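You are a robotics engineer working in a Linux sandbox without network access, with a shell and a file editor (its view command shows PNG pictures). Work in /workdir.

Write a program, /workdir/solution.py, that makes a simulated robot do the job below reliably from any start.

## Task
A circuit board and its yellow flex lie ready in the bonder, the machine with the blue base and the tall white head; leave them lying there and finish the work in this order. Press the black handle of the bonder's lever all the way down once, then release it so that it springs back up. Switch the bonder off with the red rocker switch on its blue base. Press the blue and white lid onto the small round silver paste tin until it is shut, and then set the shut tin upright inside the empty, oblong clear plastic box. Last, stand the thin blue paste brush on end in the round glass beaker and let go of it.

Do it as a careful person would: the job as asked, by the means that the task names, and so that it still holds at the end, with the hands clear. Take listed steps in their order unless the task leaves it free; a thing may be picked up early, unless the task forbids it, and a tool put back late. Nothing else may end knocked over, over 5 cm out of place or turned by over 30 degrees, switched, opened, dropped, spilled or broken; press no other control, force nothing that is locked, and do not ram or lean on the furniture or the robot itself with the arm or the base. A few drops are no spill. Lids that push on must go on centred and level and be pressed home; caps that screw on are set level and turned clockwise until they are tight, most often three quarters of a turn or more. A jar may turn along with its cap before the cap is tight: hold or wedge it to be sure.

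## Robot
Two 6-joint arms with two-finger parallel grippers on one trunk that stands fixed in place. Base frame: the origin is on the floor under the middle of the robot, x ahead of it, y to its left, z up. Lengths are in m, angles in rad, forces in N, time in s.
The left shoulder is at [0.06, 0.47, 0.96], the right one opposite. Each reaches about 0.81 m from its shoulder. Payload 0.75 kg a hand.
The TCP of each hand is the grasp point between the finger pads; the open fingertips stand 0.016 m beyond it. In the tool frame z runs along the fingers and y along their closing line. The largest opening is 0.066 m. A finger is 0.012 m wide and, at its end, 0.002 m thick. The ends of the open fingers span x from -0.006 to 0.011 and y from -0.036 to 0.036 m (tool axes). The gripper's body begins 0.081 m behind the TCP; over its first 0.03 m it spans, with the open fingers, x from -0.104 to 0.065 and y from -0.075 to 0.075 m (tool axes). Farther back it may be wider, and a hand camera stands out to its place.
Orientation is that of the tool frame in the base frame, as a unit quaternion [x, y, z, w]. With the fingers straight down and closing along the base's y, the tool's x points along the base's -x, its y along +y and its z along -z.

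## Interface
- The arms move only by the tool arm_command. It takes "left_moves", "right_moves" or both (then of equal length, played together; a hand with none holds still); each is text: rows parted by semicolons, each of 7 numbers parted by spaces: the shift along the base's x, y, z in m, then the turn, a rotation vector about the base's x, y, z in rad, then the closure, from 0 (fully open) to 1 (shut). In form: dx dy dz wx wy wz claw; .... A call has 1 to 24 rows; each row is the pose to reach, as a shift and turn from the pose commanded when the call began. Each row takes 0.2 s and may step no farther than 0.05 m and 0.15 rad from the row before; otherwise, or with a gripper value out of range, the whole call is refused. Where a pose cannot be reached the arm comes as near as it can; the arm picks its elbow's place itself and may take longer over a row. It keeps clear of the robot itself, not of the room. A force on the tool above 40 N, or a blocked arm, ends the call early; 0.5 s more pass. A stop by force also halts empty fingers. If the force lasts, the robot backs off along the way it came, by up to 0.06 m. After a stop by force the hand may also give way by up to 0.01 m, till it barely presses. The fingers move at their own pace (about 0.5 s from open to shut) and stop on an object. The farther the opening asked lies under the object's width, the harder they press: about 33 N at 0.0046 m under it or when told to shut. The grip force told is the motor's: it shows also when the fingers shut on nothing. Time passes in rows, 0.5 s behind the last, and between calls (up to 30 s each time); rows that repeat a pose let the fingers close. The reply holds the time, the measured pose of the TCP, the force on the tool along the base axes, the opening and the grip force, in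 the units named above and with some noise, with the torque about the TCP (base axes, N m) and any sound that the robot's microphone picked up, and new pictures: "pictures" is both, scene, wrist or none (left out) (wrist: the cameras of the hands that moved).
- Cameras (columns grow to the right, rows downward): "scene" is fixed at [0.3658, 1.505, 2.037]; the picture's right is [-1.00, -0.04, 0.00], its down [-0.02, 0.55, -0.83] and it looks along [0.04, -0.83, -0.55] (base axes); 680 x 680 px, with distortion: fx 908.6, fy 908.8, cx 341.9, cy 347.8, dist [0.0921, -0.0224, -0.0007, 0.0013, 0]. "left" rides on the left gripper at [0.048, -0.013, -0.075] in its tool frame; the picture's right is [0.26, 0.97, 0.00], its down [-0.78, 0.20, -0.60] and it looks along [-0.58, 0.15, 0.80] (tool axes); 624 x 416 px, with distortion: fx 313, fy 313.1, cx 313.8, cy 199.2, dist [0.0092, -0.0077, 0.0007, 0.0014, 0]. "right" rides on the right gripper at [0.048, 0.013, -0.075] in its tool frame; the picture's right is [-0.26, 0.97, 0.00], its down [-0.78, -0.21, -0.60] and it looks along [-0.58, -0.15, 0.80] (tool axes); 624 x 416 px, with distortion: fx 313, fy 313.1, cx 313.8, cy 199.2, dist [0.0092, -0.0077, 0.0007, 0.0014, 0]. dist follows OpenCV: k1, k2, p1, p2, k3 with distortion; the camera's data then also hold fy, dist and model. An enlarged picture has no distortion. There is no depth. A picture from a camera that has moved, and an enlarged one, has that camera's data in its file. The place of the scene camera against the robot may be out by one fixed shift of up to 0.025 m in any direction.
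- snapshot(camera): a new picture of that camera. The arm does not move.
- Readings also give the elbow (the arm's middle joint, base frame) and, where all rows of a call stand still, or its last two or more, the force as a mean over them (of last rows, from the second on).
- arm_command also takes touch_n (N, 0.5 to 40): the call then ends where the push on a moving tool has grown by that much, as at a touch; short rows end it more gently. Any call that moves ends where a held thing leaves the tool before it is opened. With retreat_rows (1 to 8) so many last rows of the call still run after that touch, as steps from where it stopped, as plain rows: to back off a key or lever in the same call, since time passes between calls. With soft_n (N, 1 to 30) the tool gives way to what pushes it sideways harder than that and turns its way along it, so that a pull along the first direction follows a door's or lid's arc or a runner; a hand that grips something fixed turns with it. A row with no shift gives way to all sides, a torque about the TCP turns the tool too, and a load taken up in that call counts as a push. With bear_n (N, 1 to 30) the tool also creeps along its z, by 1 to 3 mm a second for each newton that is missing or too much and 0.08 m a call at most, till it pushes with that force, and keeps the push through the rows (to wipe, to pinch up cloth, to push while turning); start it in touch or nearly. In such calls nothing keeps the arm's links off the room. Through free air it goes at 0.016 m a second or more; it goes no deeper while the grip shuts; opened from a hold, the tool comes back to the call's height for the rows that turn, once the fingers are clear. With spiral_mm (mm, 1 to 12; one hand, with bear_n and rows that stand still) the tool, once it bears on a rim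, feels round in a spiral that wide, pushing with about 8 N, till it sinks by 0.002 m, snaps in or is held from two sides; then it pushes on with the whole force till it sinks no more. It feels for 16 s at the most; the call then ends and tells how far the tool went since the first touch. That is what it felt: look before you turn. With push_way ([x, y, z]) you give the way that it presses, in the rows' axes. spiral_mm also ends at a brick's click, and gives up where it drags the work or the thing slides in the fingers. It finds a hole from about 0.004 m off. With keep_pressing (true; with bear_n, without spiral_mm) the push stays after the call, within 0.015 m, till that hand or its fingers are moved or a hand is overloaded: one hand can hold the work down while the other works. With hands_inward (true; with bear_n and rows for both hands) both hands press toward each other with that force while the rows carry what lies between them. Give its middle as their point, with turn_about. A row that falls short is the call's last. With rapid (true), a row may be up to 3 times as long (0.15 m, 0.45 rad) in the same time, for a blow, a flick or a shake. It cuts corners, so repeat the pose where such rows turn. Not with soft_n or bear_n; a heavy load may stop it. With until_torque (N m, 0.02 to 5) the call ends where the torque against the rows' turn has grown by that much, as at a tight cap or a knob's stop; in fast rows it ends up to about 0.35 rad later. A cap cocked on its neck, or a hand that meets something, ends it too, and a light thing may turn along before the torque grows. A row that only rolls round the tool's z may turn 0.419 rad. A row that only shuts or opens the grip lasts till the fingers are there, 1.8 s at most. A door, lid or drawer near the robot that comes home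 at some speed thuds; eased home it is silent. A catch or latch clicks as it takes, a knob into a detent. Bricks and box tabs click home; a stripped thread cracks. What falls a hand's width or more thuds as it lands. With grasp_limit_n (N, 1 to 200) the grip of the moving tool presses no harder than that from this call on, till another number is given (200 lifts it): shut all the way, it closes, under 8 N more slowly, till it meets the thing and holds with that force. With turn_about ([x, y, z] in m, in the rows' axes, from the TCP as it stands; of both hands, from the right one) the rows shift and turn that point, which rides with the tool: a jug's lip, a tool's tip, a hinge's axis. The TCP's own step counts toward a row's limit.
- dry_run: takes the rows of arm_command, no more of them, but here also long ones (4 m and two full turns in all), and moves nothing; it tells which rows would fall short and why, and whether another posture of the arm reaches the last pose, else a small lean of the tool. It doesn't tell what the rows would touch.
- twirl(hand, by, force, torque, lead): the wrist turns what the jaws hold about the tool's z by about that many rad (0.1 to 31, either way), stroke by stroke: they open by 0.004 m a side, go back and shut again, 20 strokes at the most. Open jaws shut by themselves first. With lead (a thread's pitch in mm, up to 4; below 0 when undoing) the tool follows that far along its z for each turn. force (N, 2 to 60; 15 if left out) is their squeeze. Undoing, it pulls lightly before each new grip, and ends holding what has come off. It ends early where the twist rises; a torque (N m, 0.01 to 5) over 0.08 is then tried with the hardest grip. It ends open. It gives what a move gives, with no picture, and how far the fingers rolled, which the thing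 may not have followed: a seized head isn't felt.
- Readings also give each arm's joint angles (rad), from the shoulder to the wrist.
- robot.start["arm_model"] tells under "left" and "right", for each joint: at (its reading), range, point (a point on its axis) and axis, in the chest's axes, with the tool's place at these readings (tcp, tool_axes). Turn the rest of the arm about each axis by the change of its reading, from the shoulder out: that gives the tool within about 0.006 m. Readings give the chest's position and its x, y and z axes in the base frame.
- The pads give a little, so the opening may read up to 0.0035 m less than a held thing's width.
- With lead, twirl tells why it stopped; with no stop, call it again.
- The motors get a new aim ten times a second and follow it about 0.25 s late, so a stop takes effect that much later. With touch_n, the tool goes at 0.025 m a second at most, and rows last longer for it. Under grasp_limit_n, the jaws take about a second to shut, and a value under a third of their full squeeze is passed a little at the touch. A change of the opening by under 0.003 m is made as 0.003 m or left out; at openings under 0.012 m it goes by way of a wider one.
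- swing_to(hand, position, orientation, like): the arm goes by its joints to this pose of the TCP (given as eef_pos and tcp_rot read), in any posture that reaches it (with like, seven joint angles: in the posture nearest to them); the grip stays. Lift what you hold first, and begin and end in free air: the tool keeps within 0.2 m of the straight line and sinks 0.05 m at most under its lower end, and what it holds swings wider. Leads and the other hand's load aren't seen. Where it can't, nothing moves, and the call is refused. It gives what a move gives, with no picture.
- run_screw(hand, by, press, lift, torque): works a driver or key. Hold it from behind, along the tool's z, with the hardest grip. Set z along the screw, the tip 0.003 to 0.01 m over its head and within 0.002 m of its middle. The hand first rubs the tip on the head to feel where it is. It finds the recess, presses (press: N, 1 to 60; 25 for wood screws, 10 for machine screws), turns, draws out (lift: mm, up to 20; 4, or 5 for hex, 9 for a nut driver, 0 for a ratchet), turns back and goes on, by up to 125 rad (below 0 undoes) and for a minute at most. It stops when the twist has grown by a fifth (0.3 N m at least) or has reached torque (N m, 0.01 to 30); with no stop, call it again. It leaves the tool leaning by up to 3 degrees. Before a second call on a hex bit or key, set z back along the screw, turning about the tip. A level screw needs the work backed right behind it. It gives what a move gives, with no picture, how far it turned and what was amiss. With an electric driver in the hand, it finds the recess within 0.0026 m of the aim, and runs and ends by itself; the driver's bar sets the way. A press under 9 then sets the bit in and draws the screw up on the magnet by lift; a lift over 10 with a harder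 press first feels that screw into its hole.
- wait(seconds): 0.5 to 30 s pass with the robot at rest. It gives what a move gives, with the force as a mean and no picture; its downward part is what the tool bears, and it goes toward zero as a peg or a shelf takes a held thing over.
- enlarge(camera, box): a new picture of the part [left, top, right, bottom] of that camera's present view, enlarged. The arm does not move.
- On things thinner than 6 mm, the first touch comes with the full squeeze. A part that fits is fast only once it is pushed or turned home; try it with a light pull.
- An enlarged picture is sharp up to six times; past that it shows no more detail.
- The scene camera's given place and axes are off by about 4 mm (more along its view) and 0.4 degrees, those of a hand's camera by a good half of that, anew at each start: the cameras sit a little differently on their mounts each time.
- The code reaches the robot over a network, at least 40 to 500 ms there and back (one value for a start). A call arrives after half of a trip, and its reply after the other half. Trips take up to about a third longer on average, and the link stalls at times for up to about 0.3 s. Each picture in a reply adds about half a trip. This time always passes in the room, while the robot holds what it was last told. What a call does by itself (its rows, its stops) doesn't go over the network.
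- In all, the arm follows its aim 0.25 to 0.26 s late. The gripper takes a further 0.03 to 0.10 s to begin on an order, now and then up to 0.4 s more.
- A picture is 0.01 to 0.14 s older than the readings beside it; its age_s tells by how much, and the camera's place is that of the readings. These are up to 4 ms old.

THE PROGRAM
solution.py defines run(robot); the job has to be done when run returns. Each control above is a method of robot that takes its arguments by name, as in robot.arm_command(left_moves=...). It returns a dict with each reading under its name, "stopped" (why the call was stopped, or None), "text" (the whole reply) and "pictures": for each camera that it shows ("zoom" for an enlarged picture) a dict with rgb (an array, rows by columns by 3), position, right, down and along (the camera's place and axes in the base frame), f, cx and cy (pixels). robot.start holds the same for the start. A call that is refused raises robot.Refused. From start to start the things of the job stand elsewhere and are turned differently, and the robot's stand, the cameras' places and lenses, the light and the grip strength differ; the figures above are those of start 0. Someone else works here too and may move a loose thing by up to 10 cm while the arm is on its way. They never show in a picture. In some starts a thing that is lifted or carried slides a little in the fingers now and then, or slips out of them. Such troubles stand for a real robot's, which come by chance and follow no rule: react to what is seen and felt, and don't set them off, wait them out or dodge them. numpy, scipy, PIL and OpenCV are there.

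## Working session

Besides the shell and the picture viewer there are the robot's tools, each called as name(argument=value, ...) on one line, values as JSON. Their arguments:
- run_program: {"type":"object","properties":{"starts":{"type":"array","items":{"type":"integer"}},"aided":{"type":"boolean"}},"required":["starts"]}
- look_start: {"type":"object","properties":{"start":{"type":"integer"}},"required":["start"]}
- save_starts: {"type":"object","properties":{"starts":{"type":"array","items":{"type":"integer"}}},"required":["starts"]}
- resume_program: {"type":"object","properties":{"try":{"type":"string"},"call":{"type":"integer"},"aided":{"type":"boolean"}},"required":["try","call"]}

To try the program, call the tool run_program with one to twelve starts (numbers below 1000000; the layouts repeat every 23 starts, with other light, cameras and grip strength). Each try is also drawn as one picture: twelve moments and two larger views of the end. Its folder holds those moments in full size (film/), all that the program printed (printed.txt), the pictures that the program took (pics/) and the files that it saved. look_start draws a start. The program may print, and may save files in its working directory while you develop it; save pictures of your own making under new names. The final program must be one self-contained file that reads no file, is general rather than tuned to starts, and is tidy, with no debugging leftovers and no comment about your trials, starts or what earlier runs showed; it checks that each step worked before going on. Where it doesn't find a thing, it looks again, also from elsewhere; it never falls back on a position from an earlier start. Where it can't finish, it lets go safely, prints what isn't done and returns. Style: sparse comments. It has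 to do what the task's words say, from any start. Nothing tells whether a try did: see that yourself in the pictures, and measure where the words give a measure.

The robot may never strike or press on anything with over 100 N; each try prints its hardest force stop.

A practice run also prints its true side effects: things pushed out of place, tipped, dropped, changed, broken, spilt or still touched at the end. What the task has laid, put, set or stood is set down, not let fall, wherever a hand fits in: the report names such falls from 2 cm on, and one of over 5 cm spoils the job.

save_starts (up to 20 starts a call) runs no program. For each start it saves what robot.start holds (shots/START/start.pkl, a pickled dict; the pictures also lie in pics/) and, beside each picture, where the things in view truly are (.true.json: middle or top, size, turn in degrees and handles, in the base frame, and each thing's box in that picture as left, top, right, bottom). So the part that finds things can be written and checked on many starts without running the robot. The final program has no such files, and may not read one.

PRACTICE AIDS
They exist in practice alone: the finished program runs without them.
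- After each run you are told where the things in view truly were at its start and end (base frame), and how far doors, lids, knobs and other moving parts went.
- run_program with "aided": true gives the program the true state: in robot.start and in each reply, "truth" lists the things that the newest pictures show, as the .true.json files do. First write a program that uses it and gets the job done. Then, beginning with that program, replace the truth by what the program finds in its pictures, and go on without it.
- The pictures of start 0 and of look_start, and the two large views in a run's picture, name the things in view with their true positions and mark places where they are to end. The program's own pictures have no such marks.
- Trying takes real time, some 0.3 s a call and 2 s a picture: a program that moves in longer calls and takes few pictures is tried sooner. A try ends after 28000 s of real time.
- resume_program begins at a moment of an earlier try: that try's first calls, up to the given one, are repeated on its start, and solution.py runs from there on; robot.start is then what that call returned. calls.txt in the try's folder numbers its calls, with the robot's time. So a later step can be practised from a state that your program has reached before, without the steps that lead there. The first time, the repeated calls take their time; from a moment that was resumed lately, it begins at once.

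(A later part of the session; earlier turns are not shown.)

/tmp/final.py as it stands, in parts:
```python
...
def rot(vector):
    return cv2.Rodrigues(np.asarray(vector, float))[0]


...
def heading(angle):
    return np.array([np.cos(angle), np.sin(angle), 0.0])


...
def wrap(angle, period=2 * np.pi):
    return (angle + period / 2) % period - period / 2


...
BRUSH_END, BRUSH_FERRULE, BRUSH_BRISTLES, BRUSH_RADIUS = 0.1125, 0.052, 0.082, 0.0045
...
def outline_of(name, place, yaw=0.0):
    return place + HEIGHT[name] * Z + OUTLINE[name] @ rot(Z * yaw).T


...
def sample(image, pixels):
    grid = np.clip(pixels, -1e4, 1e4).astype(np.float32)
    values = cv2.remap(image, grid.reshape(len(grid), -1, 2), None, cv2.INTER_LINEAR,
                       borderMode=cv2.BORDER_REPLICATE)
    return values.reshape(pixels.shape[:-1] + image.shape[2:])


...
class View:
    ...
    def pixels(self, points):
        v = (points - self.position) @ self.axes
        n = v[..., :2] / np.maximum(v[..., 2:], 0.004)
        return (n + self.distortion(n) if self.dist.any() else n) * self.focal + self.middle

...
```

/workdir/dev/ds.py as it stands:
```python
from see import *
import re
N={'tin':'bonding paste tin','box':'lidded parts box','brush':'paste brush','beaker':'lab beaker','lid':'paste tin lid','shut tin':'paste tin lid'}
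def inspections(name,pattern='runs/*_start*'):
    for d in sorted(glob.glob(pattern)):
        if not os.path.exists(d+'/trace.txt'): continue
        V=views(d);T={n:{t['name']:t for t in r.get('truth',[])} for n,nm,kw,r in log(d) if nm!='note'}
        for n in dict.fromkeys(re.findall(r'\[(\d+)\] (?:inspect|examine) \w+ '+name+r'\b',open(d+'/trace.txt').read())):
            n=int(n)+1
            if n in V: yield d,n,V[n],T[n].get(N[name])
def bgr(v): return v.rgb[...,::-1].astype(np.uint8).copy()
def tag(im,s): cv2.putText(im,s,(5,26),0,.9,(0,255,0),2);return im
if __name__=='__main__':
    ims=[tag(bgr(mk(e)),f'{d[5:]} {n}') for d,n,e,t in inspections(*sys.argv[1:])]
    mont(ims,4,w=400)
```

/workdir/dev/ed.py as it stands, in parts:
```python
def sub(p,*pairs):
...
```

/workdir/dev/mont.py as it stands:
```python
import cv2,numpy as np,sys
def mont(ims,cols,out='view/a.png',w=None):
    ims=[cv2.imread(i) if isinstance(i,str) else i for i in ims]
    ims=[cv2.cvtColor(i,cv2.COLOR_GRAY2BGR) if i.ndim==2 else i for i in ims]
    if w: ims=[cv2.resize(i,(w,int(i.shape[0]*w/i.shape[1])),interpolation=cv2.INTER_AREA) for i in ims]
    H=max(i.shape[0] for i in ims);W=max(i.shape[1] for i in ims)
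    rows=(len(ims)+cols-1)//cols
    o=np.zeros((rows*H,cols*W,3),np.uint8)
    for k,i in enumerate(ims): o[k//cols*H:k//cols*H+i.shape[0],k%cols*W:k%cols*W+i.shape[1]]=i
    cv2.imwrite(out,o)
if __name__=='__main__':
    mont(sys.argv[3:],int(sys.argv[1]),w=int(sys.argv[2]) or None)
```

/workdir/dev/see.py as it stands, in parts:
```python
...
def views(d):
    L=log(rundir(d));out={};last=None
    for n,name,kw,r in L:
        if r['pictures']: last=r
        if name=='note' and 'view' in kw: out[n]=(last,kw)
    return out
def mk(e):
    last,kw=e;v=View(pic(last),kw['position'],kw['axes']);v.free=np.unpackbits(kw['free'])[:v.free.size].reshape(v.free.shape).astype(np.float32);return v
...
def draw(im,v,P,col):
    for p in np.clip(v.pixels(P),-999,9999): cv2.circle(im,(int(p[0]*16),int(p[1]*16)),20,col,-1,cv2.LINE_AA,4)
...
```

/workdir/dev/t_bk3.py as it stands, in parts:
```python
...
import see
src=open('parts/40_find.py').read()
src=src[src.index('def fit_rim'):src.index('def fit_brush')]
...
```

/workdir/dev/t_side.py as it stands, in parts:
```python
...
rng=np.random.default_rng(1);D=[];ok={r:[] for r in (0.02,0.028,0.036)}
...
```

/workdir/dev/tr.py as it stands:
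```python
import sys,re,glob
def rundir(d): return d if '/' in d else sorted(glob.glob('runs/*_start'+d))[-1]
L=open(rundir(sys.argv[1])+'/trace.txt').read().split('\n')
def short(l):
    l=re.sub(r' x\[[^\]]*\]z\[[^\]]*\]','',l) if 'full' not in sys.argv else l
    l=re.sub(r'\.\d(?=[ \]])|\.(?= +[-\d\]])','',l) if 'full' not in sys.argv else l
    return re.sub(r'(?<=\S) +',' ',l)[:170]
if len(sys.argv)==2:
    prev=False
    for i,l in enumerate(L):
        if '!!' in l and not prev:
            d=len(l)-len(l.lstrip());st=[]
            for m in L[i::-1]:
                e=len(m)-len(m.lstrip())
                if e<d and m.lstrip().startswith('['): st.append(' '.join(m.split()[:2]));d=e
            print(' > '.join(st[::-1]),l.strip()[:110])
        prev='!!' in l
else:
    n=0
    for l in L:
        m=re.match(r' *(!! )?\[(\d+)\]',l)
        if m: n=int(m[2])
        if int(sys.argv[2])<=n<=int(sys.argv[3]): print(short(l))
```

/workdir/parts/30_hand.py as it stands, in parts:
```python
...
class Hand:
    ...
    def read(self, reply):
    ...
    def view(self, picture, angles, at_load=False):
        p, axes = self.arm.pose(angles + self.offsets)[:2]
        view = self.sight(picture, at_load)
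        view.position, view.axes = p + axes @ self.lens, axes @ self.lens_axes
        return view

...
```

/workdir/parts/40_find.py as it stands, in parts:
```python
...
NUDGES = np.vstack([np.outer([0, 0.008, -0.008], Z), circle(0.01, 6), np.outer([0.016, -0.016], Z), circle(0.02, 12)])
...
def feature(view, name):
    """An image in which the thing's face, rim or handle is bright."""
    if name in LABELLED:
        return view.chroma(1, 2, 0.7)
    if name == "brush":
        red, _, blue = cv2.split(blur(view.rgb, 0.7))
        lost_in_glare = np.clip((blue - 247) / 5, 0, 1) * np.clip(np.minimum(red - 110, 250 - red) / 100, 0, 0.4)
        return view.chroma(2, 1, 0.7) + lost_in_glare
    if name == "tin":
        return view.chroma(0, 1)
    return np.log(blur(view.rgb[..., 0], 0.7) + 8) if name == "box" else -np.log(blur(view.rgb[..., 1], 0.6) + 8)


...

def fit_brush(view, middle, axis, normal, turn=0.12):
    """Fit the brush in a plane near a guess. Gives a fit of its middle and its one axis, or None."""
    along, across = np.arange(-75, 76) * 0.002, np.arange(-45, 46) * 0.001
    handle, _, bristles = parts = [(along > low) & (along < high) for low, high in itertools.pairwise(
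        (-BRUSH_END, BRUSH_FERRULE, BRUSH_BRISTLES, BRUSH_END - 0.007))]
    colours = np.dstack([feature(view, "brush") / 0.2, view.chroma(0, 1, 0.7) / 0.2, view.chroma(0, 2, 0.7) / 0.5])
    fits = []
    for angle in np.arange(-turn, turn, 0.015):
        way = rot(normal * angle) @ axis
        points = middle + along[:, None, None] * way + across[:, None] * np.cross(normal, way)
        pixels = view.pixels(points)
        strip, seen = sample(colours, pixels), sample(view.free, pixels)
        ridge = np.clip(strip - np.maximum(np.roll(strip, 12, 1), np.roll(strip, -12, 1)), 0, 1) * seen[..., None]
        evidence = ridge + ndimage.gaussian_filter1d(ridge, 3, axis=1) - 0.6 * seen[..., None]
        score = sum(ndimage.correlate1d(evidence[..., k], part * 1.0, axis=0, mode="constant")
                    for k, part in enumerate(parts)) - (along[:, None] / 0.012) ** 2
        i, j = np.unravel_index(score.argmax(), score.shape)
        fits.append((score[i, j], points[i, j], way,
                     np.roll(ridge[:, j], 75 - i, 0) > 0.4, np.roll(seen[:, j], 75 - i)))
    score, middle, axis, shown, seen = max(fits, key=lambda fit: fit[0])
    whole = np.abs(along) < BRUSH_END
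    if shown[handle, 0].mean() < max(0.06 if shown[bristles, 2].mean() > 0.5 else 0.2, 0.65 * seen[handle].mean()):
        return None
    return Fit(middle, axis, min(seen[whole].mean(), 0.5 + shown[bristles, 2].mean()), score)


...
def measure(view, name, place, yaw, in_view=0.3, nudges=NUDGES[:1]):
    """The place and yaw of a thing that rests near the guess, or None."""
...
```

```bash
cd /workdir && PYTHONPATH=$PYTHONPATH:dev python3 dev/tr.py 329 155 205 && PYTHONPATH=$PYTHONPATH:dev python3 dev/see.py 329:160-181
```

```text
 [155] tin_in_box
  -> True
[155] stand_brush
 [155] find beaker
  [155] sighting beaker ([ 417 -188 851] -0.000) 0.240
   [155] travel left q0.00,-0.34,1.59,0.00,1.90,-0.06
   [156] travel right q0.56,-0.08,1.62,0.12,1.38,-0.52
   [158] survey . beaker
    -> (beaker)
   [158] inspect right beaker
    [158] examine right beaker 0.300
     -> ([ 419 -184 850] -0.000)
    -> ([ 419 -184 850] -0.000)
   -> ([ 419 -184 850] -0.000)
  -> ([ 419 -184 850] -0.000)
 [159] fetch brush .
  [159] find_missing
  [159] find brush
   [159] sighting brush ([373 129 851] 1.993) 0.240
    [159] travel right q-0.00,-0.34,1.58,0.02,1.90,-0.01
    [160] travel left q-0.61,-0.21,1.96,-0.06,1.15,0.24
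    [162] survey . brush
     -> (shut tin brush)
    [162] inspect left brush
     [162] examine left brush 0.300
      -> ([373 127 851] 1.978)
     -> ([373 127 851] 1.978)
    -> ([373 127 851] 1.978)
   -> ([373 127 851] 1.978)
  [163] shift brush .
   [163] pick left brush ([17 0 16 ]) (([373 127 886]) ([373 127 851]))
    [164] travel left q-0.82,0.38,1.56,0.00,1.20,0.35
    [166] survey .
     -> (brush)
    [166] inspect left brush 0.200
     [166] examine left brush 0.200
      -> ([372 126 851] 1.993)
     -> ([372 126 851] 1.993)
    [168] inspect left brush 0.200
     [168] examine left brush 0.200
     !! [169] Trouble('the brush is not where it was')
    !! [169] Trouble('the brush is not where it was')
   !! [169] Trouble('the brush is not where it was')
  !! [169] Trouble('the brush is not where it was')
 !! [169] Trouble('the brush is not where it was')
[169] recover
[169] stand_brush
 [169] find beaker
  [169] sighting beaker ([ 419 -184 850] -0.000) 0.240
   [169] travel left q0.00,-0.34,1.59,0.00,1.90,-0.06
   [170] travel right q0.45,-0.22,1.84,0.32,1.13,-0.71
   [172] survey . beaker
    -> (beaker)
   [172] inspect right beaker
    [172] examine right beaker 0.300
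     -> ([ 419 -185 851] -0.000)
    -> ([ 419 -185 851] -0.000)
   -> ([ 419 -185 851] -0.000)
  -> ([ 419 -185 851] -0.000)
 [173] fetch brush .
  [173] find_missing
  [173] find brush
   [173] sighting brush ([372 126 851] 1.993) 0.240
    [173] travel right q-0.00,-0.34,1.58,0.02,1.90,-0.01
    [174] travel left q-0.75,0.19,1.49,0.00,1.46,-0.82
    [176] survey . brush
     -> (brush)
    [176] inspect left brush
     [176] examine left brush 0.300
      -> ([373 127 851] 1.978)
     -> ([373 127 851] 1.978)
    -> ([373 127 851] 1.978)
   -> ([373 127 851] 1.978)
  [177] shift brush .
   [177] pick left brush ([17 0 16 ]) (([373 127 886]) ([373 127 851]))
    [178] travel left q-0.82,0.38,1.56,0.00,1.20,0.35
    [180] survey .
     -> (brush)
    [180] inspect left brush 0.200
     [180] examine left brush 0.200
     !! [181] Trouble('the brush is not where it was')
    !! [181] Trouble('the brush is not where it was')
   !! [181] Trouble('the brush is not where it was')
  !! [181] Trouble('the brush is not where it was')
 !! [181] Trouble('the brush is not where it was')
[181] recover
[181] stand_brush
 [181] find beaker
  [181] sighting beaker ([ 419 -185 851] -0.000) 0.240
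   [181] travel left q0.00,-0.34,1.59,0.00,1.90,-0.06
   [182] travel right q0.45,-0.22,1.83,0.32,1.13,-0.71
   [184] survey . beaker
    -> (beaker)
   [184] inspect right beaker
    [184] examine right beaker 0.300
     -> ([ 419 -185 850] -0.000)
    -> ([ 419 -185 850] -0.000)
   -> ([ 419 -185 850] -0.000)
  -> ([ 419 -185 850] -0.000)
 [185] fetch brush .
  [185] find_missing
  [185] find brush
   [185] sighting brush ([373 127 851] 1.978) 0.240
    [185] travel right q-0.00,-0.34,1.58,0.02,1.90,-0.01
    [186] travel left q-0.75,0.19,1.49,-0.00,1.46,-0.81
    [188] survey . brush
     -> (brush)
    [188] inspect left brush
     [188] examine left brush 0.300
      -> ([373 127 851] 1.978)
     -> ([373 127 851] 1.978)
    -> ([373 127 851] 1.978)
   -> ([373 127 851] 1.978)
  [189] shift brush .
   [189] pick left brush ([17 0 16 ]) (([373 127 886]) ([373 127 851]))
    [190] travel left q-0.82,0.38,1.56,0.00,1.20,0.35
    [192] survey .
     -> (brush)
    [192] inspect left brush 0.200
     [192] examine left brush 0.200
      -> ([373 127 851] 1.978)
     -> ([373 127 851] 1.978)
    [194] inspect left brush 0.200
     [194] examine left brush 0.200
      -> ([373 127 851] 1.978)
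     -> ([373 127 851] 1.978)
    [202] inspect left brush 0.200
     [202] examine left brush 0.200
     !! [203] Trouble('the brush is not where it was')
    !! [203] Trouble('the brush is not where it was')
   !! [203] Trouble('the brush is not where it was')
  !! [203] Trouble('the brush is not where it was')
 !! [203] Trouble('the brush is not where it was')
[203] recover
[205] stand_brush
 [205] find beaker
  [205] sighting beaker ([ 419 -185 850] -0.000) 0.240
   [205] travel left q0.00,-0.34,1.59,0.00,1.90,-0.06
```

View /workdir/view/a.png

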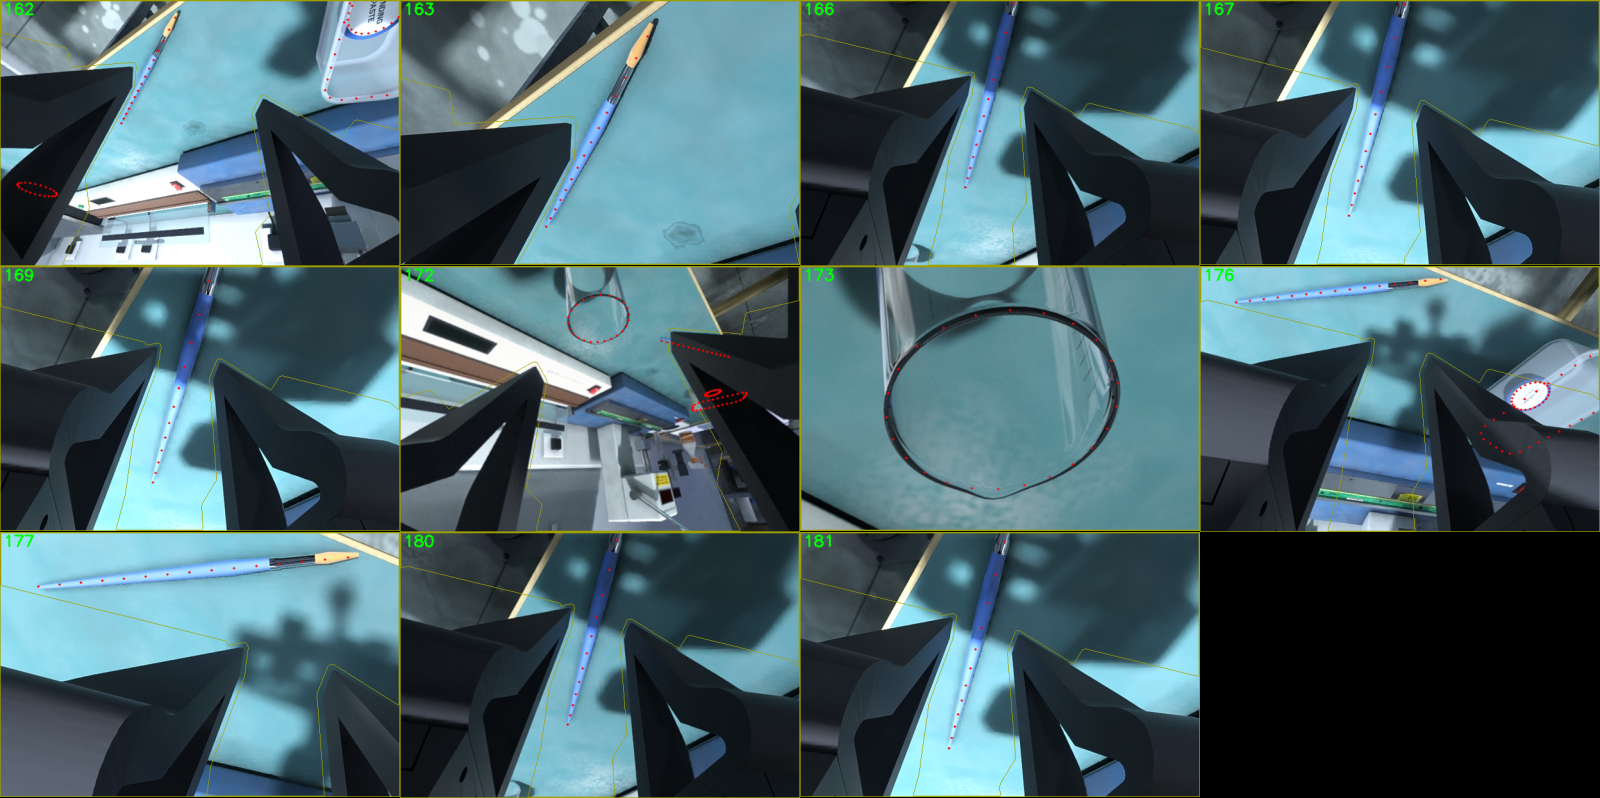

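```bash
cd /workdir && ls dev && cat > dev/t_glare.py <<'E'
from see import *
V=views('329')
ims=[]
for n in (169,181,203):
    v=mk(V[n]);p,y=V[n][1]['things']['brush']
    print(n, measure(v,'brush',p,y,0.2))
    ax=heading(y);side=np.cross(Z,ax)
    f=feature(v,'brush')
    for s in np.arange(-0.11,0.06,0.012):
        P=p+BRUSH_RADIUS*Z+s*ax+np.outer([-0.012,-0.002,0,0.002,0.012],side)
        px=v.pixels(P)
        print('%.3f'%s,[tuple(int(c) for c in r) for r in sample(v.rgb,px)],np.round(sample(f,px),2),sample(v.free,px))
    ims+= [v.rgb[...,::-1].astype(np.uint8), cv2.cvtColor(np.clip(f*300+60,0,255).astype(np.uint8),cv2.COLOR_GRAY2BGR)]
mont(ims,2,w=600)
E
PYTHONPATH=$PYTHONPATH:dev python3 dev/t_glare.py
```

```text
H.py
a1.py
a10.py
a2.py
a3.py
a4.py
a5.py
a6.py
a7.py
a8.py
a9.py
b1.py
b2.py
b3.py
b4.py
b5.py
b6.py
b7.py
b8.py
build.sh
c1.py
c2.py
c3.py
c4.py
c5.py
calls.py
creep.py
creep2.py
creep3.py
ds.py
ds2.py
ed.py
errs.py
exp1.py
exp2.py
exp3.py
exp4.py
exp5.py
fr.py
fr2.py
layout.py
lids.py
mont.py
moves.py
ov0.py
pnp0.py
press.py
rec.py
rep.py
resume.py
see.py
solution_014.py
solution_019.py
solution_026.py
solution_027.py
t_beaker.py
t_bk2.py
t_bk3.py
t_box.py
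t_brush.py
t_cal.py
t_chart.py
t_gap.py
t_graze.py
t_half.py
t_half2.py
t_plan.py
t_reach.py
t_rim.py
t_scene.py
t_side.py
t_stretch.py
t_tin.py
tour.py
tr.py
trace.py
util.py
169 None
-0.110 [(162, 242, 255), (170, 246, 255), (171, 242, 251), (172, 247, 254), (172, 250, 255)] [0.45 0.43 0.38 0.43 0.42] [1. 1. 1. 1. 1.]
-0.098 [(156, 234, 254), (133, 201, 228), (194, 248, 255), (154, 218, 246), (157, 241, 254)] [0.48 0.12 0.44 0.21 0.46] [1. 1. 1. 1. 1.]
-0.086 [(156, 231, 251), (136, 201, 232), (197, 252, 255), (162, 223, 251), (162, 238, 254)] [0.42 0.14 0.42 0.41 0.46] [1. 1. 1. 1. 1.]
-0.074 [(155, 226, 248), (146, 203, 242), (200, 254, 255), (170, 229, 253), (171, 242, 255)] [0.18 0.16 0.41 0.43 0.45] [1. 1. 1. 1. 1.]
-0.062 [(135, 205, 224), (142, 199, 244), (200, 254, 255), (171, 230, 255), (164, 239, 255)] [0.08 0.2  0.41 0.5  0.46] [1. 1. 1. 1. 1.]
-0.050 [(152, 221, 242), (155, 213, 254), (193, 250, 255), (169, 230, 255), (170, 239, 254)] [0.09 0.48 0.42 0.5  0.46] [1. 1. 1. 1. 1.]
-0.038 [(159, 234, 254), (168, 225, 255), (201, 254, 255), (166, 227, 254), (171, 244, 255)] [0.48 0.53 0.4  0.51 0.44] [1. 1. 1. 1. 1.]
-0.026 [(165, 239, 255), (171, 229, 255), (198, 253, 255), (170, 230, 255), (155, 236, 254)] [0.46 0.51 0.41 0.5  0.47] [1. 1. 1. 1. 1.]
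-0.014 [(155, 229, 251), (176, 233, 255), (197, 251, 255), (159, 221, 254), (159, 236, 254)] [0.43 0.49 0.42 0.54 0.47] [1. 1. 1. 1. 1.]
-0.002 [(141, 208, 228), (104, 161, 254), (113, 174, 254), (116, 180, 255), (164, 236, 254)] [0.09 0.44 0.41 0.39 0.47] [1. 1. 1. 1. 1.]
0.010 [(53, 85, 96), (59, 92, 166), (65, 100, 177), (56, 91, 166), (51, 84, 96)] [0.12 0.57 0.56 0.58 0.12] [1. 1. 1. 1. 1.]
0.022 [(50, 81, 92), (50, 79, 143), (55, 85, 155), (47, 78, 147), (46, 81, 93)] [0.12 0.56 0.57 0.6  0.13] [1. 1. 1. 1. 1.]
0.034 [(109, 168, 184), (56, 87, 158), (39, 64, 120), (32, 55, 103), (48, 81, 93)] [0.09 0.57 0.59 0.59 0.12] [1. 1. 1. 1. 1.]
0.046 [(37, 58, 66), (51, 74, 129), (43, 67, 121), (30, 53, 100), (42, 72, 81)] [0.12 0.52 0.56 0.6  0.11] [1. 1. 1. 1. 1.]
0.058 [(42, 65, 73), (77, 91, 113), (73, 85, 102), (70, 97, 106), (72, 116, 129)] [0.11 0.21 0.17 0.09 0.1 ] [1. 1. 1. 1. 1.]
181 None
-0.110 [(161, 238, 255), (166, 240, 255), (177, 244, 255), (166, 241, 254), (168, 245, 255)] [0.47 0.46 0.44 0.45 0.44] [1. 1. 1. 1. 1.]
-0.098 [(153, 230, 250), (125, 189, 221), (198, 253, 255), (148, 213, 243), (152, 234, 253)] [0.36 0.15 0.42 0.12 0.48] [1. 1. 1. 1. 1.]
-0.086 [(152, 225, 245), (132, 192, 227), (197, 251, 255), (157, 218, 249), (160, 234, 253)] [0.08 0.16 0.43 0.25 0.48] [1. 1. 1. 1. 1.]
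-0.074 [(153, 223, 244), (132, 189, 232), (193, 247, 255), (167, 226, 254), (167, 237, 254)] [0.09 0.19 0.43 0.47 0.47] [1. 1. 1. 1. 1.]
-0.062 [(150, 224, 244), (150, 200, 246), (194, 247, 255), (180, 236, 255), (161, 235, 254)] [0.08 0.21 0.43 0.47 0.48] [1. 1. 1. 1. 1.]
-0.050 [(160, 231, 251), (138, 193, 243), (186, 243, 255), (170, 230, 255), (168, 236, 254)] [0.37 0.23 0.45 0.5  0.47] [1. 1. 1. 1. 1.]
-0.038 [(159, 233, 252), (138, 194, 247), (192, 247, 255), (183, 241, 255), (168, 240, 255)] [0.48 0.37 0.44 0.46 0.46] [1. 1. 1. 1. 1.]
-0.026 [(161, 234, 253), (135, 193, 251), (189, 243, 254), (188, 244, 255), (152, 229, 251)] [0.48 0.41 0.45 0.45 0.46] [1. 1. 1. 1. 1.]
-0.014 [(154, 228, 249), (140, 200, 253), (189, 243, 255), (189, 244, 255), (159, 232, 252)] [0.25 0.51 0.45 0.44 0.48] [1. 1. 1. 1. 1.]
-0.002 [(148, 217, 237), (112, 172, 255), (149, 206, 254), (153, 212, 254), (162, 232, 253)] [0.09 0.4  0.59 0.58 0.48] [1. 1. 1. 1. 1.]
0.010 [(55, 86, 98), (53, 83, 150), (61, 95, 171), (65, 101, 179), (52, 86, 98)] [0.12 0.56 0.57 0.56 0.12] [1. 1. 1. 1. 1.]
0.022 [(53, 86, 97), (48, 78, 144), (56, 88, 162), (58, 93, 169), (47, 81, 92)] [0.12 0.58 0.58 0.58 0.12] [1. 1. 1. 1. 1.]
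0.034 [(95, 147, 161), (41, 66, 114), (42, 66, 117), (43, 71, 133), (66, 108, 121)] [0.09 0.52 0.55 0.6  0.11] [1. 1. 1. 1. 1.]
0.046 [(37, 59, 68), (43, 64, 106), (47, 70, 121), (46, 74, 135), (43, 74, 84)] [0.12 0.47 0.53 0.58 0.12] [1. 1. 1. 1. 1.]
0.058 [(66, 103, 114), (35, 59, 68), (76, 90, 113), (73, 86, 104), (50, 81, 92)] [0.09 0.14 0.21 0.17 0.12] [1. 1. 1. 1. 0.]
203 None
-0.110 [(166, 245, 255), (176, 252, 255), (187, 254, 255), (171, 250, 254), (175, 253, 255)] [0.44 0.42 0.41 0.42 0.4 ] [1. 1. 1. 1. 1.]
-0.098 [(158, 236, 254), (156, 218, 242), (208, 254, 255), (150, 219, 247), (159, 243, 254)] [0.47 0.14 0.4  0.14 0.44] [1. 1. 1. 1. 1.]
-0.086 [(159, 234, 254), (165, 224, 250), (203, 255, 255), (158, 223, 248), (165, 241, 254)] [0.48 0.16 0.4  0.22 0.45] [1. 1. 1. 1. 1.]
-0.074 [(119, 179, 196), (177, 229, 253), (207, 255, 255), (174, 235, 254), (172, 243, 254)] [0.09 0.46 0.4  0.46 0.44] [1. 1. 1. 1. 1.]
-0.062 [(70, 113, 128), (165, 218, 251), (204, 255, 255), (174, 234, 254), (167, 242, 254)] [0.12 0.4  0.4  0.48 0.45] [1. 1. 1. 1. 1.]
-0.050 [(99, 150, 167), (161, 216, 250), (196, 253, 255), (173, 234, 254), (173, 243, 254)] [0.1  0.46 0.41 0.48 0.44] [1. 1. 1. 1. 1.]
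-0.038 [(121, 183, 201), (165, 221, 253), (204, 255, 255), (184, 243, 255), (173, 247, 255)] [0.09 0.5  0.4  0.45 0.43] [1. 1. 1. 1. 1.]
-0.026 [(164, 238, 255), (165, 222, 255), (200, 254, 255), (179, 240, 255), (156, 235, 254)] [0.47 0.53 0.41 0.47 0.48] [1. 1. 1. 1. 1.]
-0.014 [(153, 226, 248), (156, 215, 255), (191, 248, 255), (176, 236, 255), (158, 232, 253)] [0.14 0.57 0.43 0.48 0.48] [1. 1. 1. 1. 1.]
-0.002 [(76, 119, 134), (55, 83, 147), (56, 87, 159), (57, 92, 167), (154, 221, 242)] [0.11 0.55 0.58 0.57 0.09] [1. 1. 1. 1. 1.]
0.010 [(48, 76, 86), (50, 73, 127), (54, 80, 139), (51, 77, 135), (44, 74, 85)] [0.12 0.52 0.53 0.54 0.13] [1. 1. 1. 1. 1.]
0.022 [(36, 62, 72), (43, 71, 135), (56, 86, 155), (37, 60, 111), (16, 31, 36)] [0.13 0.61 0.56 0.59 0.16] [0.88 1.   1.   1.   0.31]
0.034 [(80, 123, 137), (35, 58, 108), (35, 58, 109), (33, 54, 102), (27, 45, 52)] [0.1  0.59 0.59 0.6  0.13] [1. 1. 1. 1. 1.]
0.046 [(39, 61, 69), (86, 135, 235), (114, 166, 255), (107, 163, 255), (27, 47, 53)] [0.12 0.53 0.46 0.44 0.11] [1. 1. 1. 1. 1.]
0.058 [(39, 62, 70), (78, 115, 130), (81, 96, 119), (67, 79, 95), (111, 174, 188)] [0.11 0.13 0.2  0.17 0.08] [1. 1. 1. 1. 0.]
```

View /workdir/view/a.png

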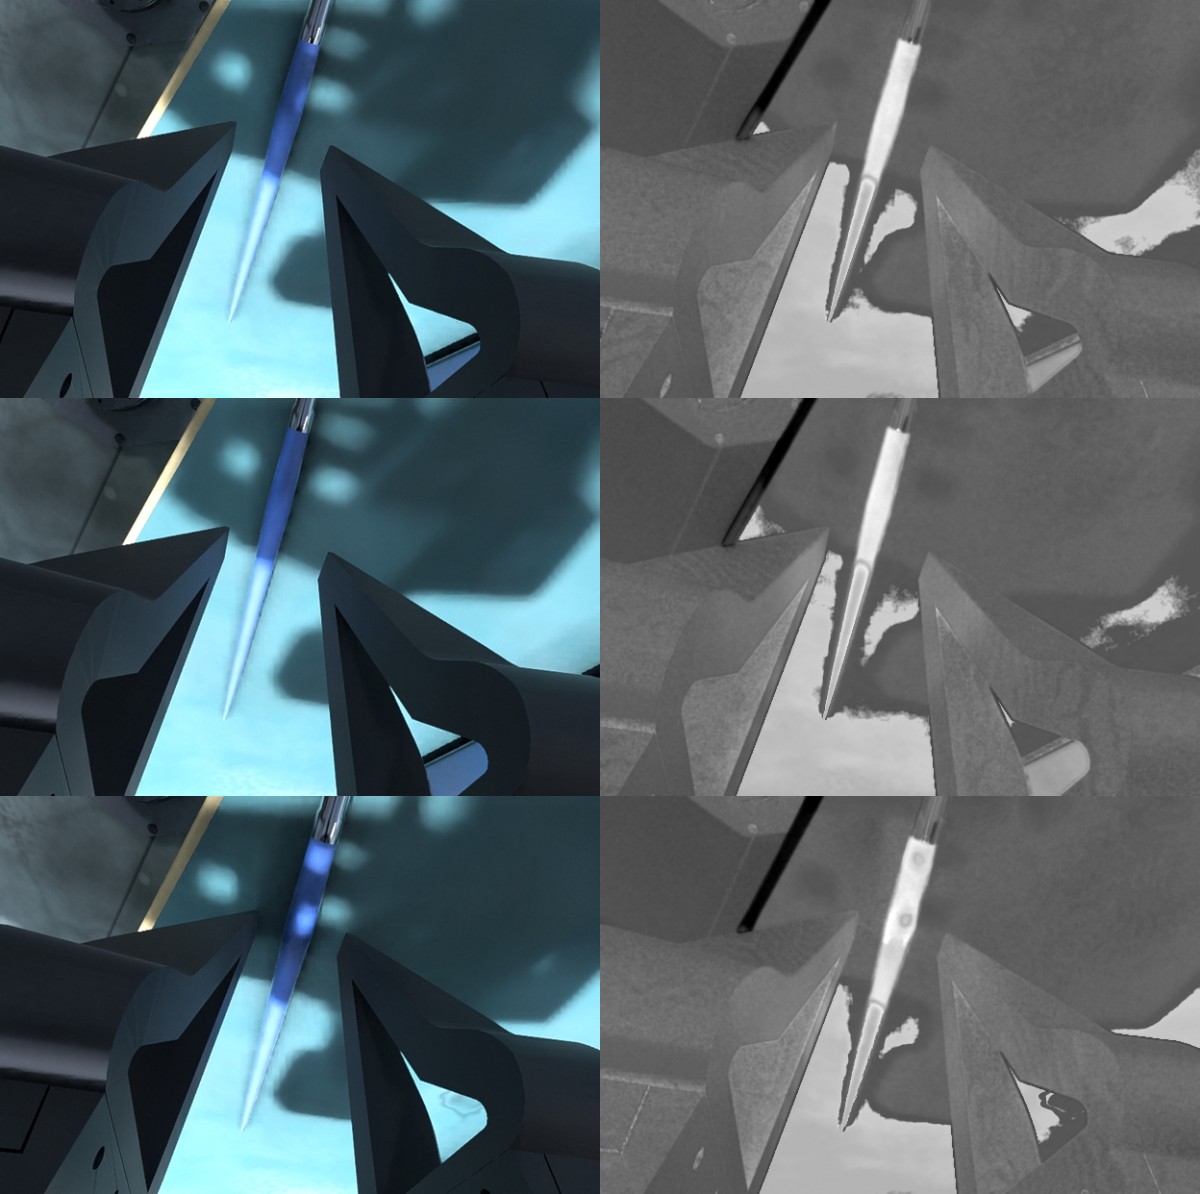

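```bash
cd /workdir && cat dev/t_brush.py dev/ed.py dev/util.py; ls runs | wc -l; ls runs | cut -c1-3 | sort | uniq -c
```

```text
from ds import *
last=None
for d,n,e,t in inspections('brush',*sys.argv[1:2]):
    if not t: continue
    v=mk(e);f=measure(v,'brush',*e[1]['things']['brush'],.2)
    if d!=last: print('\n'+d[5:],end=': ');last=d
    print(f"{n}{e[1]['view'][0]}",'None' if not f else '%.0f,%.0f,%.0fd'%(*(((f[0]-t['centre'])*1000)@rot(Z*np.radians(t['yaw'])))[:2],np.degrees(wrap(f[1]-np.radians(t['yaw']),np.pi))),end=' | ')
def sub(p,*pairs):
    p='/workdir/parts/'+p if '/' not in p else p
    s=open(p).read()
    for a,b in pairs:
        if isinstance(a,tuple):
            i=s.index(a[0]);j=s.index(a[1],i) if a[1] else len(s);s=s[:i]+b+s[j:]
        else:
            assert a in s,a
            s=s.replace(a,b)
    open(p,'w').write(s)
import pickle,cv2,numpy as np,glob,os,sys,json
from mont import mont
np.set_printoptions(precision=2,suppress=True,linewidth=200)
def log(d):
    out=[]
    with open(d+'/log.pkl','rb') as f:
        while True:
            try: out.append(pickle.load(f))
            except Exception: break
    nums=sorted({int(os.path.basename(f).split('_')[0]) for f in glob.glob(d+'/pics/*.png')})
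    k=0
    for n,name,kw,r in out:
        if r['pictures']:
            for c,p in r['pictures'].items(): p['file']=f'{d}/pics/{nums[k]:03d}_{c}.png' if k<len(nums) else None
            k+=1
    return out
def pic(r,cam=None):
    p=dict(r['pictures'][cam or list(r['pictures'])[0]])
    p['rgb']=cv2.imread(p['file'])[...,::-1].copy();return p
class Done(BaseException): pass
class Replay:
    Refused=RuntimeError
    def __init__(s,d):
        s.L=[e for e in log(d) if e[1]!='note'];s.k=0;s.start=s.full(s.L[0][3])
    def full(s,r):
        r=dict(r);r['pictures']={c:pic(r,c) for c in r['pictures']};return r
    def note(s,**kw): pass
    def __getattr__(s,name):
        def call(**kw):
            s.k+=1
            if s.k>=len(s.L) or s.L[s.k][1]!=name: raise Done(f'{s.k} {name}')
            return s.full(s.L[s.k][3])
        return call
106
      1 003
      1 004
      1 005
      1 006
      1 007
      2 008
      2 009
      3 010
      4 011
      5 012
      6 013
      9 014
     10 015
     12 016
     12 019
     12 026
     12 027
     12 029
```

```bash
cd /workdir && cat dev/ds.py dev/ds2.py; df -h . | tail -1
```

```text
from see import *
import re
N={'tin':'bonding paste tin','box':'lidded parts box','brush':'paste brush','beaker':'lab beaker','lid':'paste tin lid','shut tin':'paste tin lid'}
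def inspections(name,pattern='runs/*_start*'):
    for d in sorted(glob.glob(pattern)):
        if not os.path.exists(d+'/trace.txt'): continue
        V=views(d);T={n:{t['name']:t for t in r.get('truth',[])} for n,nm,kw,r in log(d) if nm!='note'}
        for n in dict.fromkeys(re.findall(r'\[(\d+)\] (?:inspect|examine) \w+ '+name+r'\b',open(d+'/trace.txt').read())):
            n=int(n)+1
            if n in V: yield d,n,V[n],T[n].get(N[name])
def bgr(v): return v.rgb[...,::-1].astype(np.uint8).copy()
def tag(im,s): cv2.putText(im,s,(5,26),0,.9,(0,255,0),2);return im
if __name__=='__main__':
    ims=[tag(bgr(mk(e)),f'{d[5:]} {n}') for d,n,e,t in inspections(*sys.argv[1:])]
    mont(ims,4,w=400)
from ds import *
name=sys.argv[1];ims=[]
for d,n,e,t in list(inspections(*sys.argv[1:3]))[eval('np.s_[%s]'%(sys.argv[3] if len(sys.argv)>3 else ':'))]:
    v=mk(e);im=bgr(v);f=measure(v,name,*e[1]['things'][name],.15)
    if f: draw(im,v,outline_of(name,*f)[::2],(0,0,255))
    ims.append(tag(im,f'{d[5:]} {n} '+(str(((f[0]-np.r_[t['centre'][:2],.85])*1000).round()) if f and t else '')))
mont(ims,4,w=400)
/dev/vda        252G  5.5G   76G   7% /
```

```bash
cd /workdir && cat > dev/t_gain.py <<'E'
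from ds import *
import collections
name=sys.argv[1];gains=eval(sys.argv[2]);step=int(sys.argv[3]) if len(sys.argv)>3 else 1
C=collections.Counter();ims=[]
items=[x for pat in ('016','019','026','027','029') for x in inspections(name,f'runs/{pat}_start*')][::step]
for d,n,e,t in items:
    if name not in e[1]['things']: continue
    v=mk(e);g=e[1]['things'][name];rgb=v.rgb.copy()
    f0=measure(v,name,*g,.2,NUDGES)
    C['all']+=1
    if not f0: C['none at 1']+=1;print('none',d,n);continue
    for gain in gains:
        v.rgb=np.clip(rgb*np.float32(gain),0,255)
        f=measure(v,name,*g,.2,NUDGES)
        err=None if not f else np.abs((f[0]-f0[0])@rot(Z*f0[1]))*1000
        bad='none' if not f else 'off' if (err[1]>2.5 or err[0]>(8 if name=='brush' else 2.5)) else 'ok'
        C[str(gain),bad]+=1
        if bad!='ok': ims.append(tag(bgr(v),f'{d[5:]} {n} {gain} {bad}'))
print(sorted(C.items(),key=str))
if ims: mont(ims[::max(1,len(ims)//12)][:12],4,w=400)
E
time PYTHONPATH=$PYTHONPATH:dev python3 dev/t_gain.py brush '[0.6,1.2,1.45]'
```

```text
none runs/019_start239 165
none runs/027_start323 167
none runs/029_start329 66
none runs/029_start329 169
none runs/029_start329 181
none runs/029_start329 203
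none runs/029_start329 227
none runs/029_start329 243
[('all', 340), ('none at 1', 8), (('0.6', 'none'), 1), (('0.6', 'off'), 10), (('0.6', 'ok'), 321), (('1.2', 'none'), 13), (('1.2', 'off'), 10), (('1.2', 'ok'), 309), (('1.45', 'none'), 76), (('1.45', 'off'), 33), (('1.45', 'ok'), 223)]
real	3m22.622s
user	3m19.916s
sys	0m2.519s
```

View /workdir/view/a.png

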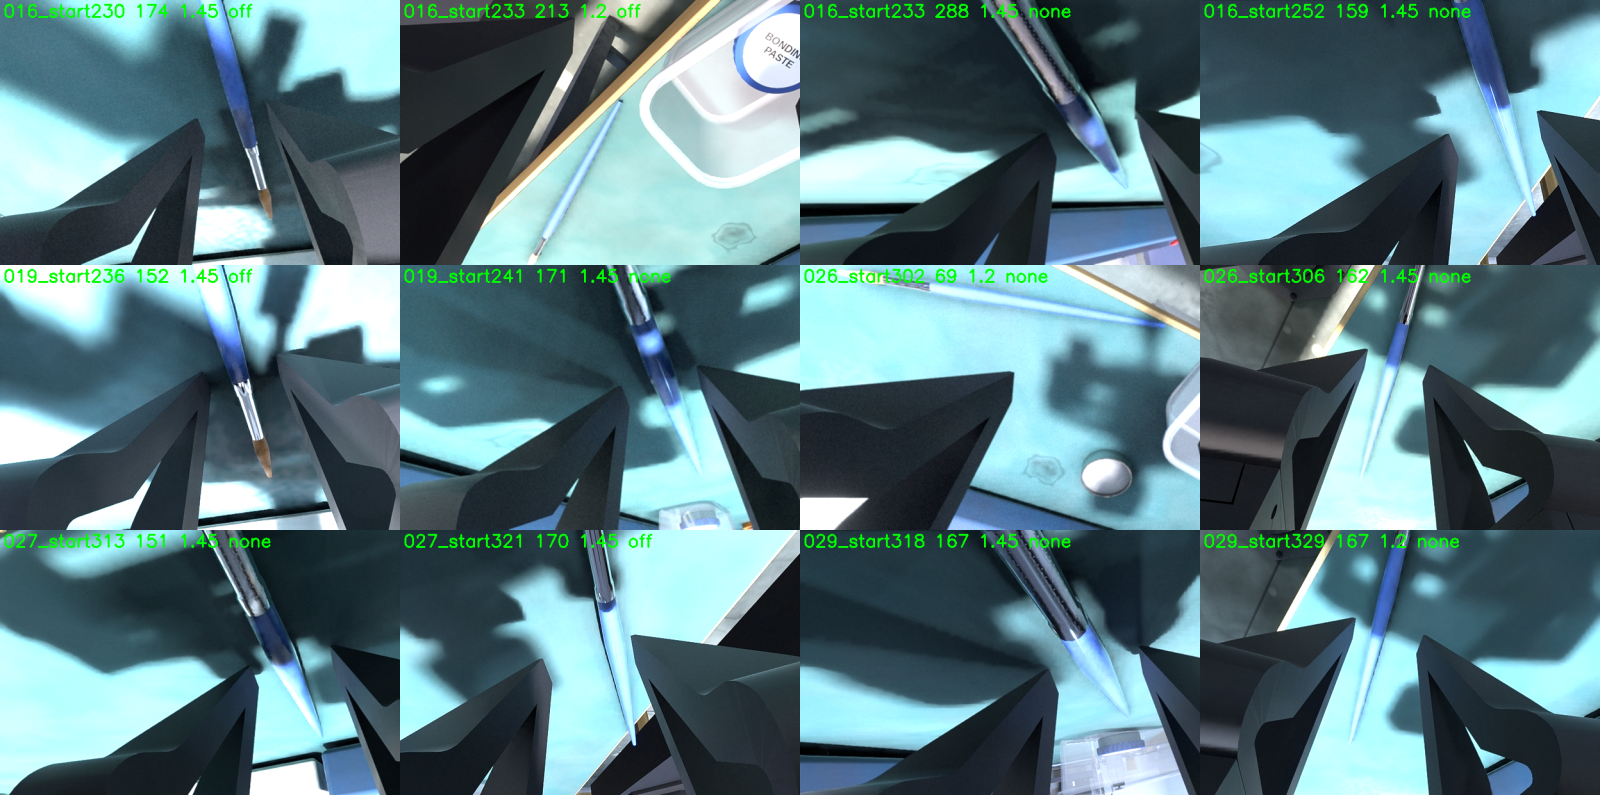

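```bash
cd /workdir && PYTHONPATH=$PYTHONPATH:dev python3 - <<'E'
from ed import sub
sub('40_find.py',
("""        lost_in_glare = np.clip((blue - 247) / 5, 0, 1) * np.clip(np.minimum(red - 110, 250 - red) / 100, 0, 0.4)
""","""        lost_in_glare = np.clip((blue - 247) / 5, 0, 1) * np.clip(np.minimum(red - 110, 8 * (252 - red)) / 100, 0, 1.3)
"""),
("""    fits = []
    for angle in np.arange(-turn, turn, 0.015):""","""    glare, fits = np.float32(view.rgb[..., 2] > 248), []
    for angle in np.arange(-turn, turn, 0.015):"""),
("""        ridge = np.clip(strip - np.maximum(np.roll(strip, 12, 1), np.roll(strip, -12, 1)), 0, 1) * seen[..., None]
        evidence = ridge + ndimage.gaussian_filter1d(ridge, 3, axis=1) - 0.6 * seen[..., None]
""","""        ridge = np.clip(strip - flanks(strip), 0, 1) * seen[..., None]
        seen *= np.maximum(1 - flanks(sample(glare, pixels)), ridge.max(axis=2))
        evidence = ridge + ndimage.gaussian_filter1d(ridge, 3, axis=1) - 0.6 * seen[..., None]
"""),
("""def fit_brush(view""","""def flanks(strip):
    return np.maximum(np.roll(strip, 12, axis=1), np.roll(strip, -12, axis=1))


def fit_brush(view"""))
E
time PYTHONPATH=$PYTHONPATH:dev python3 dev/t_gain.py brush '[0.6,1.2,1.45]'
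```

```text
none runs/019_start239 165
none runs/027_start323 167
[('all', 340), ('none at 1', 2), (('0.6', 'none'), 3), (('0.6', 'off'), 13), (('0.6', 'ok'), 322), (('1.2', 'off'), 5), (('1.2', 'ok'), 333), (('1.45', 'off'), 62), (('1.45', 'ok'), 276)]
real	3m51.162s
user	3m48.012s
sys	0m3.220s
```

View /workdir/view/a.png

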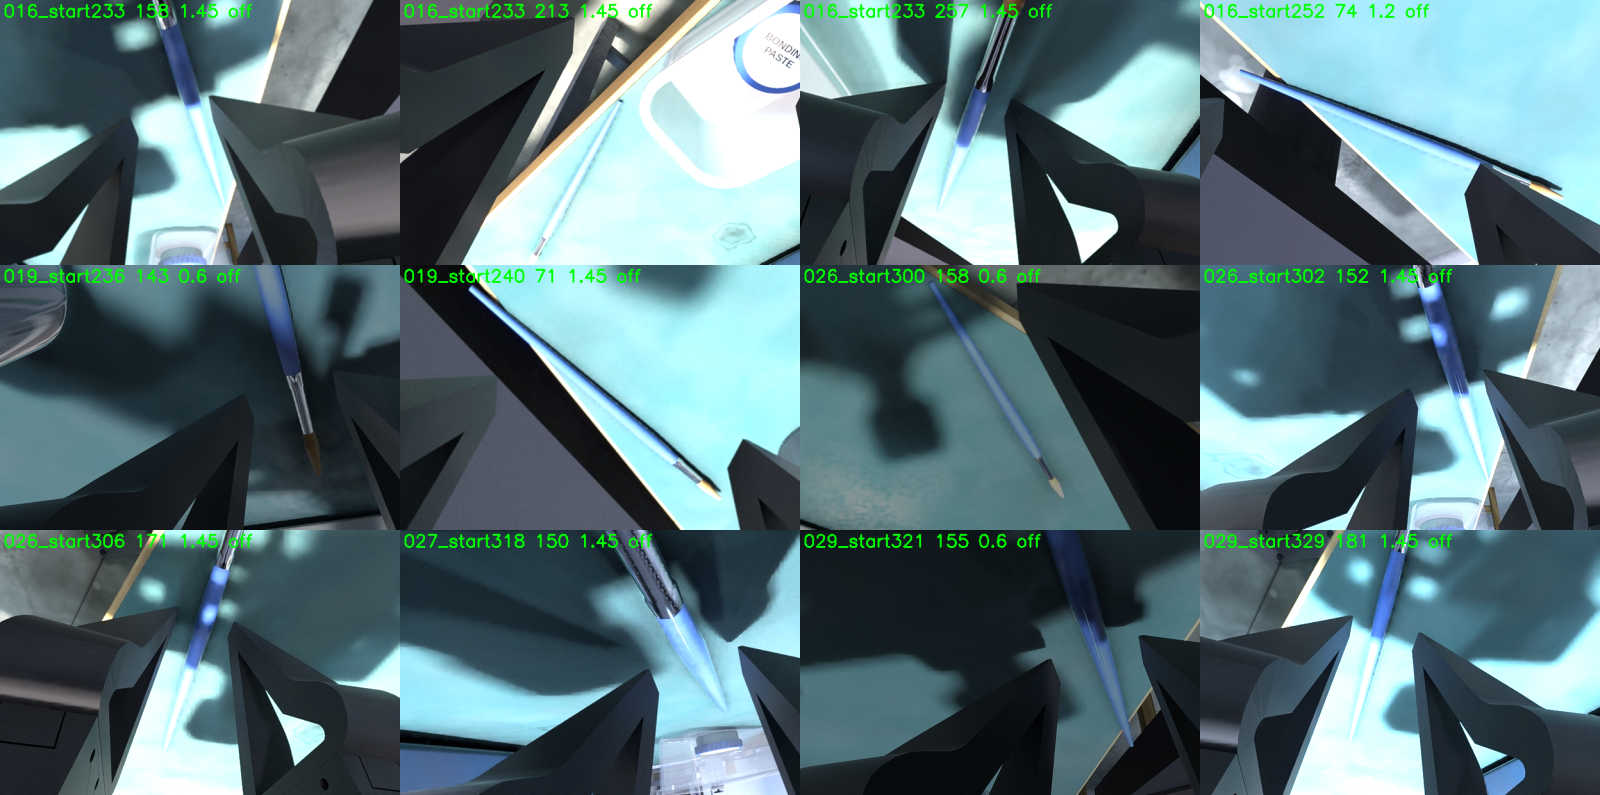

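```bash
cd /workdir && cat dev/t_side.py; cat > dev/t_false.py <<'E'
from ds import *
import collections
old={};exec(''.join(open(f).read() for f in sorted(glob.glob('parts_bak7/[0-9]*.py'))),old)
C=collections.Counter();ims=[];rng=np.random.default_rng(0);errs=[];errs2=[]
items=[x for pat in ('016','019','026','027','029') for x in inspections('brush',f'runs/{pat}_start*')][int(sys.argv[1])::2]
for d,n,e,t in items:
    if 'brush' not in e[1]['things']: continue
    v=mk(e);g=e[1]['things']['brush'];rgb=v.rgb.copy()
    f0=measure(v,'brush',*g,.2);fo=old['measure'](v,'brush',*g,.2)
    if f0 and fo: errs.append(np.r_[((f0[0]-fo[0])@rot(Z*f0[1]))[:2]*1000,np.degrees(wrap(f0[1]-fo[1]))])
    if not f0: continue
    for gain in (1,1.25):
        v.rgb=np.clip(rgb*np.float32(gain),0,255)
        if gain>1:
            f=measure(v,'brush',*g,.2)
            if f: errs2.append(np.r_[((f0[0]-f[0])@rot(Z*f0[1]))[:2]*1000,np.degrees(wrap(f0[1]-f[1]))])
        guess=(f0[0]+heading(f0[1]+np.pi/2)*rng.choice([-1,1])*rng.uniform(.06,.1),f0[1]) if rng.random()<.5 else (f0[0],f0[1]+rng.uniform(1,2))
        for nm,m in (('old',old['measure']),('new',measure)):
            f=m(v,'brush',*guess,.2);C[gain,nm,bool(f)]+=1
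            if f and nm=='new':
                im=bgr(v);draw(im,v,outline_of('brush',*f),(0,0,255));ims.append(tag(im,f'{d[5:]} {n} {gain}'))
print(sorted(C.items(),key=str))
for E in (errs,errs2): print(np.percentile(np.abs(E),[50,90,99,100],axis=0))
if ims and sys.argv[1]=='0': mont(ims[::max(1,len(ims)//12)][:12],4,w=400)
E
export OMP_NUM_THREADS=1; (PYTHONPATH=$PYTHONPATH:dev python3 dev/t_false.py 0 > /tmp/a0 & PYTHONPATH=$PYTHONPATH:dev python3 dev/t_false.py 1 > /tmp/a1; wait); cat /tmp/a0 /tmp/a1
```

```text
from see import *
import re
rng=np.random.default_rng(1);D=[];ok={r:[] for r in (0.02,0.028,0.036)}
for d in sorted(glob.glob('runs/01[69]_*')+glob.glob('runs/02[6-9]_*'))[int(sys.argv[1])::2]:
    t=open(d+'/trace.txt').read()
    m=re.search(r'watch_brush.*?\[(\d+)\] examine \w+ beaker 0.500\n\s*-> \(\[([^\]]*)\]',t,re.S)
    if not m: continue
    e=views(d)[int(m[1])+1];p=np.array([float(x) for x in m[2].split()])/1000;D.append(p-e[1]['things']['beaker'][0]);v=mk(e)
    for r in ok:
        for _ in range(2):
            f=measure(v,'beaker',p+r*unit(np.array([21,0,12])+6*rng.normal(size=3)),0.0,0.5,NUDGES);ok[r].append(0 if not f else 1 if norm(f[0]-p)<0.012 else 2)
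print(np.sort(np.round(norm(np.array(D))*1000))[-8:],{r:np.bincount(x,minlength=3) for r,x in ok.items()})
[((1, 'new', False), 168), ((1, 'new', True), 1), ((1, 'old', False), 169), ((1.25, 'new', False), 165), ((1.25, 'new', True), 4), ((1.25, 'old', False), 169)]
[[ 0.    0.    0.  ]
 [ 0.    0.    0.  ]
 [ 0.75  0.98  0.86]
 [12.    1.    0.86]]
[[ 0.    0.    0.  ]
 [ 2.    1.    0.86]
 [ 6.63  3.08  2.58]
 [14.    5.96  6.88]]
[((1, 'new', False), 168), ((1, 'new', True), 1), ((1, 'old', False), 169), ((1.25, 'new', False), 161), ((1.25, 'new', True), 8), ((1.25, 'old', False), 169)]
[[0.   0.   0.  ]
 [0.   0.   0.  ]
 [1.98 1.   0.86]
 [2.   2.03 0.86]]
[[  0.     0.     0.  ]
 [  2.     1.     0.86]
 [ 13.78   1.96   1.72]
 [ 60.5    4.82 180.  ]]
```

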